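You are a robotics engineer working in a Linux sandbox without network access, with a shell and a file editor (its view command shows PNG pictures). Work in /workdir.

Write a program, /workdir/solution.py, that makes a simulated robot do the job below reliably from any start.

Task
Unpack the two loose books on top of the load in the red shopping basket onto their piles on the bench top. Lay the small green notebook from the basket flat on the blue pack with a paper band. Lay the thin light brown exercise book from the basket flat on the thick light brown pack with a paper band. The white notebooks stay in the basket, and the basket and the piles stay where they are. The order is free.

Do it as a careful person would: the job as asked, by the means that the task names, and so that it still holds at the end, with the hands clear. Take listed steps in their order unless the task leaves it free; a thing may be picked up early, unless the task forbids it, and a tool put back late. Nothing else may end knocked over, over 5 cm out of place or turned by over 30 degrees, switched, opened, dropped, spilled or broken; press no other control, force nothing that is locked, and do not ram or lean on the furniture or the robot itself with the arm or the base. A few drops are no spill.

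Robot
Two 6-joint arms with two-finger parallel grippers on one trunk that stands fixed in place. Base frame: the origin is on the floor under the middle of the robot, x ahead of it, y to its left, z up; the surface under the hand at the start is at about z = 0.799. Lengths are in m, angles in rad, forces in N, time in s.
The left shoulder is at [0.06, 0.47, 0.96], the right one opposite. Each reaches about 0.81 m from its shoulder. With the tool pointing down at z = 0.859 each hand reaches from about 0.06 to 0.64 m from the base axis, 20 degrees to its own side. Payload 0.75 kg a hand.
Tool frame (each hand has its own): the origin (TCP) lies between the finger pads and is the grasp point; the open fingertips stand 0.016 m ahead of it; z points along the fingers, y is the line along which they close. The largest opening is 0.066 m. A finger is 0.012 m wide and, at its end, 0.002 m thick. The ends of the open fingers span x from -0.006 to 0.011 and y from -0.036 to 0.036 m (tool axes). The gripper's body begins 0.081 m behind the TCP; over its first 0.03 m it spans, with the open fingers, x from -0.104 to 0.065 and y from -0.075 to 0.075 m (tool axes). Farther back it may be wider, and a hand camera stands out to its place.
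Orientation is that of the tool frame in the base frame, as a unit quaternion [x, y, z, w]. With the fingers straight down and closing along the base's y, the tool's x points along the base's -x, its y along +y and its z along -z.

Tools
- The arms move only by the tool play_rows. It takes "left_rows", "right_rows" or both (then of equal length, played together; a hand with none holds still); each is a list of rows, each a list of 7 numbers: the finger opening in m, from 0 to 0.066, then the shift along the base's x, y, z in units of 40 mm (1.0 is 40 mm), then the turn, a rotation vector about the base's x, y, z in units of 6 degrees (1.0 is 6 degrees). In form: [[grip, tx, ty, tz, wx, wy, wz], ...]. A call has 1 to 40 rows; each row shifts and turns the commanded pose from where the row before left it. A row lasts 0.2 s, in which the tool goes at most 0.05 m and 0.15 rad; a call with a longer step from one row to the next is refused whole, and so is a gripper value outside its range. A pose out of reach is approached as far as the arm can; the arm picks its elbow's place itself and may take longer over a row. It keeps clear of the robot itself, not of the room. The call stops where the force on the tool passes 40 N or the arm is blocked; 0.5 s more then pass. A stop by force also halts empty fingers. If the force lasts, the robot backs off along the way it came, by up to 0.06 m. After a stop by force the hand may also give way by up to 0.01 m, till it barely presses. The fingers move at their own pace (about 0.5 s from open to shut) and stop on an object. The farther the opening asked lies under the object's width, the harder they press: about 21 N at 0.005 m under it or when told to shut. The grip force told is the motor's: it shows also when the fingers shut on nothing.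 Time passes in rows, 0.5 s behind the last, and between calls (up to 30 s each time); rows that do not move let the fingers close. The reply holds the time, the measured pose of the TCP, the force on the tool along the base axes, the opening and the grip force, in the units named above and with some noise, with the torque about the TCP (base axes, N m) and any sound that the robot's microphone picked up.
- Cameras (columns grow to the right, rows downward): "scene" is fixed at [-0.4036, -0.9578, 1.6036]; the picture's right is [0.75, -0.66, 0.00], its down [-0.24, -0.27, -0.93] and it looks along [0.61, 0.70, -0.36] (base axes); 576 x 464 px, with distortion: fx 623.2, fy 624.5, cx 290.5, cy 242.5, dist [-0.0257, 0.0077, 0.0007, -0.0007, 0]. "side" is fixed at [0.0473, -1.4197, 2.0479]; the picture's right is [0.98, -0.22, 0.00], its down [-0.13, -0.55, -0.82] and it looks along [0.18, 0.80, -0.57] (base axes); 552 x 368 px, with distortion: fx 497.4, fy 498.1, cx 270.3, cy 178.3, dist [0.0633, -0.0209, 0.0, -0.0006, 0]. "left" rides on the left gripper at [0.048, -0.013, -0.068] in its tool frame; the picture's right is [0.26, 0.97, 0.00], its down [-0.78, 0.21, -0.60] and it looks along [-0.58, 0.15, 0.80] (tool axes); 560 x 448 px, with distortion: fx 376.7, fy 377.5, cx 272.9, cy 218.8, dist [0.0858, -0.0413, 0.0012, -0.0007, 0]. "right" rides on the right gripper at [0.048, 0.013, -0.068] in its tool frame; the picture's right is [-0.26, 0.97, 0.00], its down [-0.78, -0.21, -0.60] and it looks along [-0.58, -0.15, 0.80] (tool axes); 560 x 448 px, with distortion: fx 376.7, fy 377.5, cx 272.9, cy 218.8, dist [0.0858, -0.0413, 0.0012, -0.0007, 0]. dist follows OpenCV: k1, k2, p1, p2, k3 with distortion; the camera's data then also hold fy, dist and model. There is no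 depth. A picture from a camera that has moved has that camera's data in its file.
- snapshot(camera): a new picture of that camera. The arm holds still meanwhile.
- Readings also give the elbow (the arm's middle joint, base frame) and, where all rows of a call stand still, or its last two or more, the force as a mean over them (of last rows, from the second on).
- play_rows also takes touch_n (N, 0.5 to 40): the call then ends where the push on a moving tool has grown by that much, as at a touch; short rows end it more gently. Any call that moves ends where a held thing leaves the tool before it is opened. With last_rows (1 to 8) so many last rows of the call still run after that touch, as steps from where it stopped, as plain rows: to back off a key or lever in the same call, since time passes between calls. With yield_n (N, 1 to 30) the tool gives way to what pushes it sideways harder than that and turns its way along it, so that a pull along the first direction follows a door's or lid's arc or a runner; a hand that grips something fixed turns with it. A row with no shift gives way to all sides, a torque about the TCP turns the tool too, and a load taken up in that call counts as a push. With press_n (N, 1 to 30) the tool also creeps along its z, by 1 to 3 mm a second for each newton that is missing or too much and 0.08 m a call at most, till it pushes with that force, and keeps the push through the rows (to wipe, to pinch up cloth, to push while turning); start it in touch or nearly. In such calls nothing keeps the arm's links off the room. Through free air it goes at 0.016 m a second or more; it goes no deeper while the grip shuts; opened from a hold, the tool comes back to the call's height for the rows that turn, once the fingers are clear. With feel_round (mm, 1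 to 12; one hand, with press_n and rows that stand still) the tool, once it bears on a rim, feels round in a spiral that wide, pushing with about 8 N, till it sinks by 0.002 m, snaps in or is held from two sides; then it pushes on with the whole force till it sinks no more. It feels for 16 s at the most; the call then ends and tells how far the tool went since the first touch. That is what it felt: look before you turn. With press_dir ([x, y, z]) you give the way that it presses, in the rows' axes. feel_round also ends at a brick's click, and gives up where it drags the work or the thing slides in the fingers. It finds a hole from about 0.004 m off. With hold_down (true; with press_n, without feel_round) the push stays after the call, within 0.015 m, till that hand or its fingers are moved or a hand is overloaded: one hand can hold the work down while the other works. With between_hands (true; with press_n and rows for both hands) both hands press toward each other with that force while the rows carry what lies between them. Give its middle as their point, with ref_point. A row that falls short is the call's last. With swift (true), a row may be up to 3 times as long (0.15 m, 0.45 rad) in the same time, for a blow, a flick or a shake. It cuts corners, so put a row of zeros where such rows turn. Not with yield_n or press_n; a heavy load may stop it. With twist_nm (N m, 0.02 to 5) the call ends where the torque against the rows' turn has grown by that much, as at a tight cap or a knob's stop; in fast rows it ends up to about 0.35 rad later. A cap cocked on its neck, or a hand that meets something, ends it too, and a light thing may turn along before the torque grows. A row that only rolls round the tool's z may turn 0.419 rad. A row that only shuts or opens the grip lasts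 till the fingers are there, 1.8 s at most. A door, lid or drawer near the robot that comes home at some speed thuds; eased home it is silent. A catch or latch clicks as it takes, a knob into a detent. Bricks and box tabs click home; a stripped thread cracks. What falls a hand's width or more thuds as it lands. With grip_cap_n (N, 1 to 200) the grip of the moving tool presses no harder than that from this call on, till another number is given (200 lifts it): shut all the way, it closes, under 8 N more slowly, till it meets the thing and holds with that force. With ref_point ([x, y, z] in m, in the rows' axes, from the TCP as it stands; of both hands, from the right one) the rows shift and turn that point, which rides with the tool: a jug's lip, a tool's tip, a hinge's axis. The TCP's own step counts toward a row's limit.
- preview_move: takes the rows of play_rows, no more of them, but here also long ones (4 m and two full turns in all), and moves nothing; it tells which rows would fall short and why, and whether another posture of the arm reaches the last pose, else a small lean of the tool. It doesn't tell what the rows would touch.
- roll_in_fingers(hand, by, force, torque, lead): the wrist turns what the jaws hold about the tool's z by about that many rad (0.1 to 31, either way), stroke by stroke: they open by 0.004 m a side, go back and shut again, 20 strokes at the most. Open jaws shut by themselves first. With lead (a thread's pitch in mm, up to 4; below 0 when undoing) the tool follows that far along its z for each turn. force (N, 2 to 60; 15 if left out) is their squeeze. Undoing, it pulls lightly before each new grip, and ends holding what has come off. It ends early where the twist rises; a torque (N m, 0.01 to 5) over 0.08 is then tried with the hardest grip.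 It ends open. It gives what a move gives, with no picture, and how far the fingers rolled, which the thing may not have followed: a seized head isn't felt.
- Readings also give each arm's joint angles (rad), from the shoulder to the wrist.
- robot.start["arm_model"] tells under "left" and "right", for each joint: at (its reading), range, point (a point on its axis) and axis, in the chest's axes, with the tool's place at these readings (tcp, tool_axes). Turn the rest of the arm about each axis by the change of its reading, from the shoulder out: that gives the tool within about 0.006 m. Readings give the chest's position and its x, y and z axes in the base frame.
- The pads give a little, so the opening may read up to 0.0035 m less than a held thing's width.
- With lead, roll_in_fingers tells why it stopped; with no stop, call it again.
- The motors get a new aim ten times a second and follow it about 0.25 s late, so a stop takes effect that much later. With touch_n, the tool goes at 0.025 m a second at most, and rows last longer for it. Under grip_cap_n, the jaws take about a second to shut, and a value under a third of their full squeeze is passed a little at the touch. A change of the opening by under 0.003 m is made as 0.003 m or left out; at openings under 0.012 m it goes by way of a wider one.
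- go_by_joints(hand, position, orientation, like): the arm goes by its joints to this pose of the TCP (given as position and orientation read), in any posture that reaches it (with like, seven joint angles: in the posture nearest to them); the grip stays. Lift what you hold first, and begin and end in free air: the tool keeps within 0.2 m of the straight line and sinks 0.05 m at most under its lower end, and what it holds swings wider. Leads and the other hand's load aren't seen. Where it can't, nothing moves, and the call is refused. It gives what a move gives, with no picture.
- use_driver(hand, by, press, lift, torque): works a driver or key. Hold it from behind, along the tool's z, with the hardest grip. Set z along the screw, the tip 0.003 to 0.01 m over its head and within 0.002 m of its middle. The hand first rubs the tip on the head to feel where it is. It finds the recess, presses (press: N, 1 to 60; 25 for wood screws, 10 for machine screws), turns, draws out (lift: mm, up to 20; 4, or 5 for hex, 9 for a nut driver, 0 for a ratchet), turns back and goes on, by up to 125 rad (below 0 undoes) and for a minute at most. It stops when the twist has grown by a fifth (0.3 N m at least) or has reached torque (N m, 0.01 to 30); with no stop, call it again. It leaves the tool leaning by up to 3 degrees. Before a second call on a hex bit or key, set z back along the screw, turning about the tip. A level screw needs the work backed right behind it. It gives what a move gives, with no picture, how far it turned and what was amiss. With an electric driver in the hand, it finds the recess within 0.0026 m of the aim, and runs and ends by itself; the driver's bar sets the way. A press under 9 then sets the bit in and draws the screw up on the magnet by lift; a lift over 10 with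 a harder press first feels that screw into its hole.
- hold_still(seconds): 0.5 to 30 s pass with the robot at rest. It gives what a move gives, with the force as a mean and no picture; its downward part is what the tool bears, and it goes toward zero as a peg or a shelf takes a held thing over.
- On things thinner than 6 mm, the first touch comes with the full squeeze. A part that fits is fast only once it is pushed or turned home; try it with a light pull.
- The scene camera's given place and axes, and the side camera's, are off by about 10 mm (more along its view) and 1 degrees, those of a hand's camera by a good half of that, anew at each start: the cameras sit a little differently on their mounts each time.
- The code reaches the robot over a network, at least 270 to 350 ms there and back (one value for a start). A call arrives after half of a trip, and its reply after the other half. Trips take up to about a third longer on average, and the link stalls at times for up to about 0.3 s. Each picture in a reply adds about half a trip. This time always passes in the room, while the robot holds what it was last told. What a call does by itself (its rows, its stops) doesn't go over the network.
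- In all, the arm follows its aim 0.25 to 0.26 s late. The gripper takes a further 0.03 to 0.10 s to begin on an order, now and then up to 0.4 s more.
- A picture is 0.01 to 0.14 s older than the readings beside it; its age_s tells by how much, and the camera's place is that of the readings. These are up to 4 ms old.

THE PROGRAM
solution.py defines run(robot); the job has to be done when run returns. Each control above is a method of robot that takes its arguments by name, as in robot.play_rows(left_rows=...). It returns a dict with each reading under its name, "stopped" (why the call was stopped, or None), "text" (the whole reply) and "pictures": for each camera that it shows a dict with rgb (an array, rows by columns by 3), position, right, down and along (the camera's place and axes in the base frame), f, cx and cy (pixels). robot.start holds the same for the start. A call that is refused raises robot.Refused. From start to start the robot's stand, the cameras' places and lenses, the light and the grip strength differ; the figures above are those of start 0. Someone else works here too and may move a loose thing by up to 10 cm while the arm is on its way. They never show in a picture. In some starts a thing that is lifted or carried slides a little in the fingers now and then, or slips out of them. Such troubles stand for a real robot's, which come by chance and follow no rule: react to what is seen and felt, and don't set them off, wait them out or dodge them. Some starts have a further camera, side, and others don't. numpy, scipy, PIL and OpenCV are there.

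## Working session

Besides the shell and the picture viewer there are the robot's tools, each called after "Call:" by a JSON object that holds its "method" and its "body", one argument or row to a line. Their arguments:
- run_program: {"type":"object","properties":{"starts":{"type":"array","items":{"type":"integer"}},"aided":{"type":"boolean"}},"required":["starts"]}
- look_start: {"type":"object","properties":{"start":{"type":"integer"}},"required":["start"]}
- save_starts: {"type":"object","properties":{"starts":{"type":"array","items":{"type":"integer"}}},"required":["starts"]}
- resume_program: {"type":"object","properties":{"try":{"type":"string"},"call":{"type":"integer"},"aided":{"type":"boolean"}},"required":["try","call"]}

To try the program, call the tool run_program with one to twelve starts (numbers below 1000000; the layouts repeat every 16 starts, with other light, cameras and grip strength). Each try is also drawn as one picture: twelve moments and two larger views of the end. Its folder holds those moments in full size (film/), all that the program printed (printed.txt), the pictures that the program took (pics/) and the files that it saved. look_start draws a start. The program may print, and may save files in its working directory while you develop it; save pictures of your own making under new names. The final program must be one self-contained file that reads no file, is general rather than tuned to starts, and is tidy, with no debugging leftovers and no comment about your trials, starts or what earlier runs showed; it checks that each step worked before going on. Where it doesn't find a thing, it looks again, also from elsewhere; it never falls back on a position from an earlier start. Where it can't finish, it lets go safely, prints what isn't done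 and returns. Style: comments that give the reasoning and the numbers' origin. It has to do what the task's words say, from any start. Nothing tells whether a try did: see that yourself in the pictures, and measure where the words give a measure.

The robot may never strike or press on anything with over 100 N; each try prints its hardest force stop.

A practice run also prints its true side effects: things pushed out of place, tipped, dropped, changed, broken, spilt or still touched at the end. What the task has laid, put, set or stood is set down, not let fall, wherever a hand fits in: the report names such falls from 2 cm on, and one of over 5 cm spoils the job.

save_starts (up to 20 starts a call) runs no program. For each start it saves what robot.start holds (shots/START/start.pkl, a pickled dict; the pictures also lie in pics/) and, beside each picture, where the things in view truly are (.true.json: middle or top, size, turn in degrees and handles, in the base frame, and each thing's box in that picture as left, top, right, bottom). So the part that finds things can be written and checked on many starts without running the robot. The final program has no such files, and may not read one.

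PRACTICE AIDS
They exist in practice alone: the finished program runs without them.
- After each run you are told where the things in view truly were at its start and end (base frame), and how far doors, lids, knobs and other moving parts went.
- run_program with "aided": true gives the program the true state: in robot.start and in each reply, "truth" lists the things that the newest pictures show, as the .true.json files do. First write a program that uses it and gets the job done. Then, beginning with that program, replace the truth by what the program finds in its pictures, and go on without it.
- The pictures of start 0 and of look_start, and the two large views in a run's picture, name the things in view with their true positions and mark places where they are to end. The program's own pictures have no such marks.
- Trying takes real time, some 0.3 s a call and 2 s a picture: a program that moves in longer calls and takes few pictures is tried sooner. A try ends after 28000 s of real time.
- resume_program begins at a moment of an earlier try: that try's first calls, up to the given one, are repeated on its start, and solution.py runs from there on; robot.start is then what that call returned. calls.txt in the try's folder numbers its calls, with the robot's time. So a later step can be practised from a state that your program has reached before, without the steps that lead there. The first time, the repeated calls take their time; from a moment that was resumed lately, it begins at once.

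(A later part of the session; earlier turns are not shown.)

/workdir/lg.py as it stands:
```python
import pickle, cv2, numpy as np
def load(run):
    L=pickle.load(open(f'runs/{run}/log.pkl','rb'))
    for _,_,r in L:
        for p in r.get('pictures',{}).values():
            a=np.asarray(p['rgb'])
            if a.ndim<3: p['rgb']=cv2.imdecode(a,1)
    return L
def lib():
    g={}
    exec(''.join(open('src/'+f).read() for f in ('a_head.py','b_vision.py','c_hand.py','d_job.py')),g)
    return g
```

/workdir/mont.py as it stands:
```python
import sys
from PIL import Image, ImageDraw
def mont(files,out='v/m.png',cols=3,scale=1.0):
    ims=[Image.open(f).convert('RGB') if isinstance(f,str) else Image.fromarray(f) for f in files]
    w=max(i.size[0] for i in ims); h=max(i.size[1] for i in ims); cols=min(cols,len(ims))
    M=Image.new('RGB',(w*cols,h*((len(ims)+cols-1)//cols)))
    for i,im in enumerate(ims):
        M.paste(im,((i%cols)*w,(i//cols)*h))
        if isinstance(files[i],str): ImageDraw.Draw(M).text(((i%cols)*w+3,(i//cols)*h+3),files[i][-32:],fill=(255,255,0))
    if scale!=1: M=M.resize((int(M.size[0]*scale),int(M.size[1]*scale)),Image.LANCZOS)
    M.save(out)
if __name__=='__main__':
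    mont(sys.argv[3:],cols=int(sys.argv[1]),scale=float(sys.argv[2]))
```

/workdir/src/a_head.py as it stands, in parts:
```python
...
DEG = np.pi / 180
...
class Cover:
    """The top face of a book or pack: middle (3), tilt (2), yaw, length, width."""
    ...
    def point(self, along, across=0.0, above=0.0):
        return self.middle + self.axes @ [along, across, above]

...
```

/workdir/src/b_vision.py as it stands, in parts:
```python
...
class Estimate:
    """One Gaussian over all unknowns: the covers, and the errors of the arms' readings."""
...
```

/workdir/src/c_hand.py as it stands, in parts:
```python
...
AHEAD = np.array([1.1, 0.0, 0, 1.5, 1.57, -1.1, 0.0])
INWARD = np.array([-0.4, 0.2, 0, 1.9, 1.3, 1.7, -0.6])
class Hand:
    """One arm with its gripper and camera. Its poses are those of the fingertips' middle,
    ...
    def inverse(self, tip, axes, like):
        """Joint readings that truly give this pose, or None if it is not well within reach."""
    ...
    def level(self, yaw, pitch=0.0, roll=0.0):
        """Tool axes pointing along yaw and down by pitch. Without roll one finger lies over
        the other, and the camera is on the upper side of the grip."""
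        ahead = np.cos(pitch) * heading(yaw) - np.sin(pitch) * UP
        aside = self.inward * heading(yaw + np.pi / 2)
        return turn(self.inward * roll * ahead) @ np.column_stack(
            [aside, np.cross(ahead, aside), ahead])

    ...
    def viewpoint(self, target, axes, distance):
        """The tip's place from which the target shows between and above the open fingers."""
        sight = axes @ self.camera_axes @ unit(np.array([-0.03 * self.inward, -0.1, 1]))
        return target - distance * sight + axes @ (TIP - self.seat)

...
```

View /workdir/v/m.png

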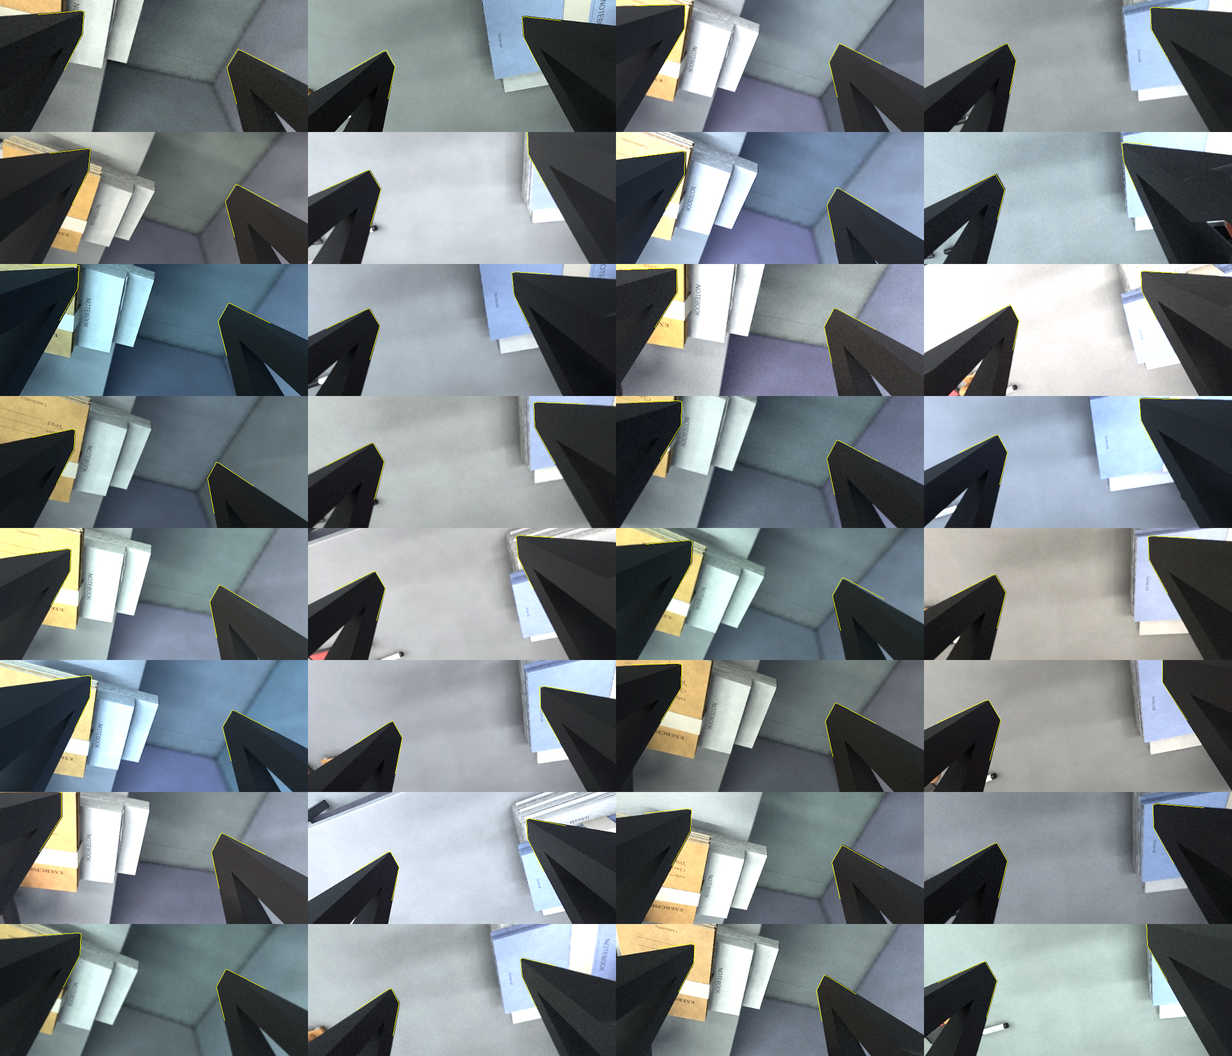

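```bash
cd /workdir && cat > lay.py <<'EOF'
import json,glob,numpy as np
def layouts():
    out=[]
    for s in range(16):
        T={}
        for f in glob.glob(f'shots/{s}/pics/*.true.json'):
            for t in json.load(open(f))['things']: T[t['name']]=t
        out.append(T)
    return out
if __name__=='__main__':
    names=set()
    for s,T in enumerate(layouts()):
        names|=set(T)
        print(s,*[(T[n]['centre'],T[n]['yaw']) if n in T else None for n in ('small plain notebook','small notebook pack of six','exercise book pack of six')],T.get('bench basket pull handle',{}).get('handles'))
    print(names)
EOF
python3 lay.py; python3 mont.py 3 0.8 $(ls shots/*/pics/000_side.png | head -9)
```

```text
0 ([0.442, -0.024, 1.189], -90.0) ([0.411, -0.334, 0.924], 0.0) ([0.41, 0.296, 0.899], -90.0) [[0.53, 0.274, 0.974]]
1 ([0.498, -0.019, 1.192], -93.0) ([0.462, -0.328, 0.926], -3.0) ([0.496, 0.301, 0.901], -93.0) [[0.614, 0.271, 0.976]]
2 ([0.533, 0.015, 1.185], -97.0) ([0.465, -0.289, 0.92], -7.0) ([0.538, 0.336, 0.895], -97.0) [[0.655, 0.299, 0.97]]
3 ([0.494, -0.008, 1.198], -96.0) ([0.441, -0.319, 0.932], -6.0) ([0.501, 0.308, 0.907], -96.0) [[0.618, 0.274, 0.982]]
4 ([0.459, -0.027, 1.197], -94.0) ([0.416, -0.34, 0.932], -4.0) ([0.455, 0.289, 0.907], -94.0) [[0.573, 0.259, 0.982]]
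5 ([0.506, -0.006, 1.188], -85.0) ([0.499, -0.318, 0.922], 5.0) ([0.448, 0.31, 0.897], -85.0) [[0.57, 0.297, 0.972]]
6 ([0.488, 0.023, 1.186], -93.0) ([0.44, -0.285, 0.92], -3.0) ([0.472, 0.344, 0.895], -93.0) [[0.59, 0.315, 0.97]]
7 ([0.467, -0.032, 1.189], -92.0) ([0.433, -0.346, 0.923], -2.0) ([0.454, 0.284, 0.898], -92.0) [[0.573, 0.257, 0.973]]
8 ([0.543, 0.012, 1.181], -86.0) ([0.543, -0.304, 0.916], 4.0) ([0.496, 0.324, 0.891], -86.0) [[0.618, 0.31, 0.966]]
9 ([0.507, -0.008, 1.191], -97.0) ([0.448, -0.318, 0.926], -7.0) ([0.52, 0.308, 0.901], -97.0) [[0.637, 0.271, 0.976]]
10 ([0.509, 0.002, 1.191], -94.0) ([0.455, -0.305, 0.926], -4.0) ([0.5, 0.323, 0.901], -94.0) [[0.618, 0.292, 0.976]]
11 ([0.486, 0.015, 1.186], -92.0) ([0.45, -0.299, 0.921], -2.0) ([0.476, 0.33, 0.896], -92.0) [[0.595, 0.302, 0.971]]
12 ([0.537, 0.013, 1.185], -87.0) ([0.532, -0.302, 0.92], 3.0) ([0.495, 0.327, 0.895], -87.0) [[0.616, 0.311, 0.97]]
13 ([0.532, 0.014, 1.188], -95.0) ([0.47, -0.292, 0.922], -5.0) ([0.531, 0.335, 0.897], -95.0) [[0.648, 0.301, 0.972]]
14 ([0.509, -0.011, 1.193], -95.0) ([0.455, -0.327, 0.927], -5.0) ([0.512, 0.3, 0.902], -95.0) [[0.63, 0.266, 0.977]]
15 ([0.494, 0.003, 1.182], -92.0) ([0.449, -0.306, 0.917], -2.0) ([0.476, 0.324, 0.892], -92.0) [[0.595, 0.296, 0.967]]
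{'bench basket pull handle', 'small notebook pack of six', 'exercise book', 'bench basket front left wheel', 'bench basket rear left wheel', 'bench basket front handle', 'bench basket rear handle', 'exercise book pack of six', 'notebook pack of five', 'small plain notebook', 'notebook pack of four'}
```

View /workdir/v/m.png

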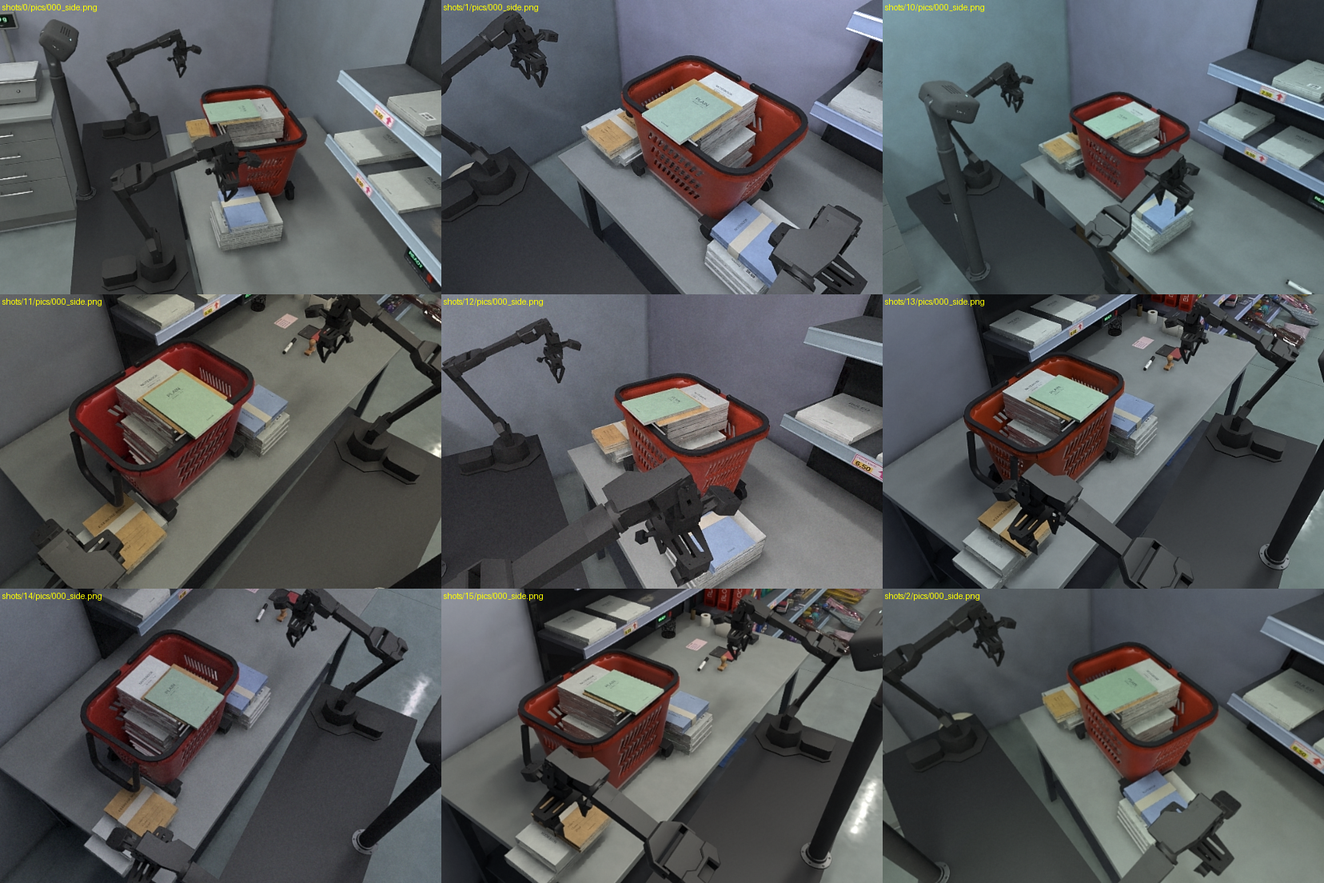

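```bash
cd /workdir && cat > reach.py <<'EOF'
from lg import *; from lay import layouts
globals().update(lib())
np.set_printoptions(precision=2,suppress=True,linewidth=220)
class Rb: pass
rb=Rb(); rb.start=pickle.load(open('shots/0/start.pkl','rb'))
est=Estimate(); R=Hand(rb,'right',est); L=Hand(rb,'left',est)
def ik(h,tip,ax,like):
    rg=h.model['range']; h.model=dict(h.model,range=[[-9,9]]*7); q=h.inverse(tip,ax,like); h.model['range']=rg
    ok=h.inverse(tip,ax,like) is not None
    return q,ok
for s in (0,2,5,6,8):
    T=layouts()[s]
    for h,n,post in ((L,'exercise book pack of six',AHEAD),(R,'small notebook pack of six',INWARD)):
        t=T[n]; c=Cover([*t['centre'][:2],t['foot_top_z'][1],0,0,(t['yaw']+90)*DEG,.21,.15]); i=h.inward
        P={}
        for d in (.33,.24):
            ax=h.level(c.yaw,15*DEG,90*DEG); P['view%.2f'%d]=(h.viewpoint(c.middle,ax,d),ax)
        for hh in (.32,.15,.03):
            P['down%.2f'%hh]=(c.point(-.21,-i*.02,hh),h.level(c.yaw-i*10*DEG))
        P['place']=(c.point(-.117,0,.003),h.level(c.yaw))
        P['drag0']=(c.point(-.05,0,.003),h.level(c.yaw,35*DEG,0))
        P['drag90']=(c.point(-.05,0,.003),h.level(c.yaw,35*DEG,90*DEG))
        print(s,h.name)
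        for k,(p,ax) in P.items():
            q,ok=ik(h,p,ax,post); print('   ',k,p,q,'' if ok else 'NO')
EOF
python3 reach.py
```

```text
0 left
    view0.33 [0.25 0.34 1.08] [ 1.73 -0.71  0.    2.58  1.87 -1.64  1.9 ] 
    view0.24 [0.31 0.32 1.02] [ 1.3  -0.48  0.    2.69  1.63 -1.2   2.16] 
    down0.32 [0.2  0.32 1.24] [ 1.94 -0.52  0.    2.13  1.59 -2.12  0.04] NO
    down0.15 [0.2  0.32 1.07] [ 1.94 -0.28  0.    2.56  1.95 -1.98  0.79] NO
    down0.03 [0.2  0.32 0.95] [ 1.94  0.22  0.    2.66  2.1  -1.7   1.35] 
    place [0.29 0.3  0.92] [ 1.47  0.35  0.    2.75  1.47 -1.57  1.53] 
    drag0 [0.36 0.3  0.92] [ 0.94 -0.18  0.    2.57  1.63 -0.73  0.59] 
    drag90 [0.36 0.3  0.92] [ 0.96 -0.16  0.    2.57  1.62 -0.74  2.19] 
0 right
    view0.33 [ 0.45 -0.5   1.11] [-0.54  0.36  0.    1.4   1.17  2.03  1.21] 
    view0.24 [ 0.44 -0.43  1.05] [-0.43  0.29  0.    1.72  1.14  1.83  1.01] 
    down0.32 [ 0.43 -0.54  1.26] [-0.71  0.3   0.    1.16  1.64  2.1   0.13] 
    down0.15 [ 0.43 -0.54  1.09] [-0.71  0.39  0.    1.6   1.34  2.05 -0.47] 
    down0.03 [ 0.43 -0.54  0.97] [-0.71  0.6   0.    1.7   1.2   1.96 -0.8 ] 
    place [ 0.41 -0.45  0.95] [-0.51  0.58  0.    1.87  1.17  1.89 -0.95] 
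    drag0 [ 0.41 -0.38  0.95] [-0.25  0.21  0.    1.97  0.93  1.41 -0.63] 
    drag90 [ 0.41 -0.38  0.95] [-0.26  0.2   0.    1.99  0.93  1.41  0.92] 
2 left
    view0.33 [0.38 0.4  1.08] [ 0.4  -0.76  0.    2.62  1.5  -0.27  1.72] 
    view0.24 [0.44 0.37 1.02] [ 0.38 -0.33  0.    2.6   0.56 -0.49  2.71] 
    down0.32 [0.33 0.38 1.23] [ 1.04 -0.85  0.    2.31  1.63 -1.1  -0.12] 
    down0.15 [0.33 0.38 1.06] [ 1.04 -0.66  0.    2.83  1.29 -1.18  0.65] 
    down0.03 [0.33 0.38 0.95] [ 1.04  0.17  0.    2.96  1.09 -1.57  1.57] 
    place [0.42 0.35 0.92] [ 0.54  0.37  0.    2.74  0.42 -1.54  1.56] 
    drag0 [0.49 0.34 0.92] [ 0.39  0.02  0.    2.36  0.88 -0.28  0.86] 
    drag90 [0.49 0.34 0.92] [ 0.4   0.03  0.    2.36  0.88 -0.3   2.44] 
2 right
    view0.33 [ 0.48 -0.46  1.11] [-0.45  0.32  0.    1.48  1.23  1.82  1.26] 
    view0.24 [ 0.48 -0.39  1.04] [-0.32  0.3   0.    1.73  1.25  1.62  1.07] 
    down0.32 [ 0.46 -0.5   1.26] [-0.61  0.19  0.    1.33  1.59  1.88  0.06] 
    down0.15 [ 0.46 -0.5   1.09] [-0.61  0.31  0.    1.74  1.42  1.85 -0.5 ] 
    down0.03 [ 0.46 -0.5   0.97] [-0.61  0.54  0.    1.83  1.34  1.79 -0.83] 
    place [ 0.45 -0.41  0.94] [-0.39  0.57  0.    1.91  1.36  1.73 -0.93] 
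    drag0 [ 0.46 -0.34  0.94] [-0.12  0.26  0.    1.9   1.05  1.24 -0.5 ] 
    drag90 [ 0.46 -0.34  0.94] [-0.12  0.26  0.    1.92  1.05  1.24  1.05] 
5 left
    view0.33 [0.28 0.34 1.08] [ 1.47 -0.63  0.    2.55  1.81 -1.47  1.91] 
    view0.24 [0.35 0.33 1.02] [ 1.12 -0.37  0.    2.62  1.55 -1.12  2.21] 
    down0.32 [0.24 0.31 1.24] [ 1.72 -0.48  0.    2.11  1.59 -1.98  0.06] NO
    down0.15 [0.24 0.31 1.07] [ 1.72 -0.24  0.    2.53  1.85 -1.88  0.77] NO
    down0.03 [0.24 0.31 0.95] [ 1.72  0.25  0.    2.62  1.97 -1.68  1.32] 
    place [0.33 0.3  0.92] [ 1.28  0.37  0.    2.67  1.36 -1.55  1.47] 
    drag0 [0.4  0.31 0.92] [ 0.83 -0.08  0.    2.47  1.61 -0.71  0.59] 
    drag90 [0.4  0.31 0.92] [ 0.84 -0.07  0.    2.47  1.6  -0.72  2.18] 
5 right
    view0.33 [ 0.55 -0.48  1.11] [-0.4   0.8   0.    0.66  1.34  2.07  1.56] 
    view0.24 [ 0.53 -0.41  1.05] [-0.3   0.62  0.    1.19  1.21  1.87  1.22] 
    down0.32 [ 0.54 -0.53  1.26] None NO
    down0.15 [ 0.54 -0.53  1.09] [-0.53  0.71  0.    1.05  1.48  2.01 -0.21] 
    down0.03 [ 0.54 -0.53  0.97] [-0.53  0.87  0.    1.17  1.36  1.96 -0.51] 
    place [ 0.51 -0.43  0.94] [-0.36  0.82  0.    1.37  1.3   1.93 -0.67] 
    drag0 [ 0.5  -0.37  0.94] [-0.16  0.5   0.    1.5   0.92  1.51 -0.49] 
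    drag90 [ 0.5  -0.37  0.94] [-0.16  0.49  0.    1.52  0.92  1.51  1.06] 
6 left
    view0.33 [0.31 0.39 1.08] [ 0.99 -0.99  0.    2.7   1.79 -0.93  1.55] 
    view0.24 [0.37 0.37 1.02] [ 0.67 -0.56  0.    2.75  1.15 -0.66  2.27] 
    down0.32 [0.26 0.37 1.23] [ 1.67 -0.83  0.    2.3   1.55 -1.79 -0.1 ] 
    down0.15 [0.26 0.37 1.06] [ 1.67 -0.62  0.    2.81  1.7  -1.75  0.62] 
    down0.03 [0.26 0.37 0.95] [ 1.67  0.17  0.    2.94  1.79 -1.58  1.54] 
    place [0.36 0.35 0.92] [ 0.92  0.38  0.    2.88  0.87 -1.65  1.66] 
    drag0 [0.42 0.35 0.92] [ 0.54 -0.14  0.    2.55  1.18 -0.42  0.72] 
    drag90 [0.42 0.35 0.92] [ 0.56 -0.13  0.    2.56  1.17 -0.44  2.31] 
6 right
    view0.33 [ 0.47 -0.45  1.11] [-0.44  0.32  0.    1.48  1.21  1.87  1.24] 
    view0.24 [ 0.46 -0.39  1.04] [-0.31  0.28  0.    1.75  1.22  1.67  1.05] 
    down0.32 [ 0.45 -0.5   1.26] [-0.6   0.2   0.    1.31  1.59  1.95  0.06] 
    down0.15 [ 0.45 -0.5   1.09] [-0.6   0.32  0.    1.72  1.39  1.9  -0.5 ] 
    down0.03 [ 0.45 -0.5   0.97] [-0.6   0.55  0.    1.82  1.3   1.83 -0.83] 
    place [ 0.43 -0.4   0.94] [-0.38  0.57  0.    1.92  1.3   1.77 -0.94] 
    drag0 [ 0.44 -0.33  0.94] [-0.11  0.23  0.    1.94  1.02  1.28 -0.54] 
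    drag90 [ 0.44 -0.33  0.94] [-0.12  0.23  0.    1.96  1.02  1.28  1.01] 
8 left
    view0.33 [0.33 0.35 1.08] [ 1.13 -0.65  0.    2.58  1.7  -1.13  1.85] 
    view0.24 [0.4  0.34 1.01] [ 0.84 -0.31  0.    2.6   1.32 -0.91  2.29] 
    down0.32 [0.29 0.33 1.23] [ 1.49 -0.56  0.    2.18  1.58 -1.74  0.05] 
    down0.15 [0.29 0.33 1.06] [ 1.49 -0.3   0.    2.61  1.68 -1.69  0.75] 
    down0.03 [0.29 0.33 0.94] [ 1.49  0.25  0.    2.7   1.73 -1.6   1.38] 
    place [0.38 0.32 0.91] [ 1.01  0.4   0.    2.66  1.08 -1.53  1.5 ] 
    drag0 [0.45 0.32 0.91] [ 0.65  0.    0.    2.4   1.44 -0.57  0.62] 
    drag90 [0.45 0.32 0.91] [ 0.66  0.02  0.    2.4   1.43 -0.59  2.21] 
8 right
    view0.33 [ 0.59 -0.46  1.1 ] None NO
    view0.24 [ 0.58 -0.4   1.04] [-0.26  0.77  0.    0.94  1.25  1.85  1.34] 
    down0.32 [ 0.58 -0.51  1.26] None NO
    down0.15 [ 0.58 -0.51  1.09] [-0.48  0.84  0.    0.84  1.53  1.94 -0.11] 
    down0.03 [ 0.58 -0.51  0.97] [-0.48  0.98  0.    0.97  1.43  1.92 -0.41] 
    place [ 0.55 -0.42  0.94] [-0.31  0.94  0.    1.16  1.37  1.9  -0.56] 
    drag0 [ 0.55 -0.35  0.94] [-0.12  0.63  0.    1.3   0.94  1.52 -0.4 ] 
    drag90 [ 0.55 -0.35  0.94] [-0.12  0.62  0.    1.32  0.94  1.51  1.16] 
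```

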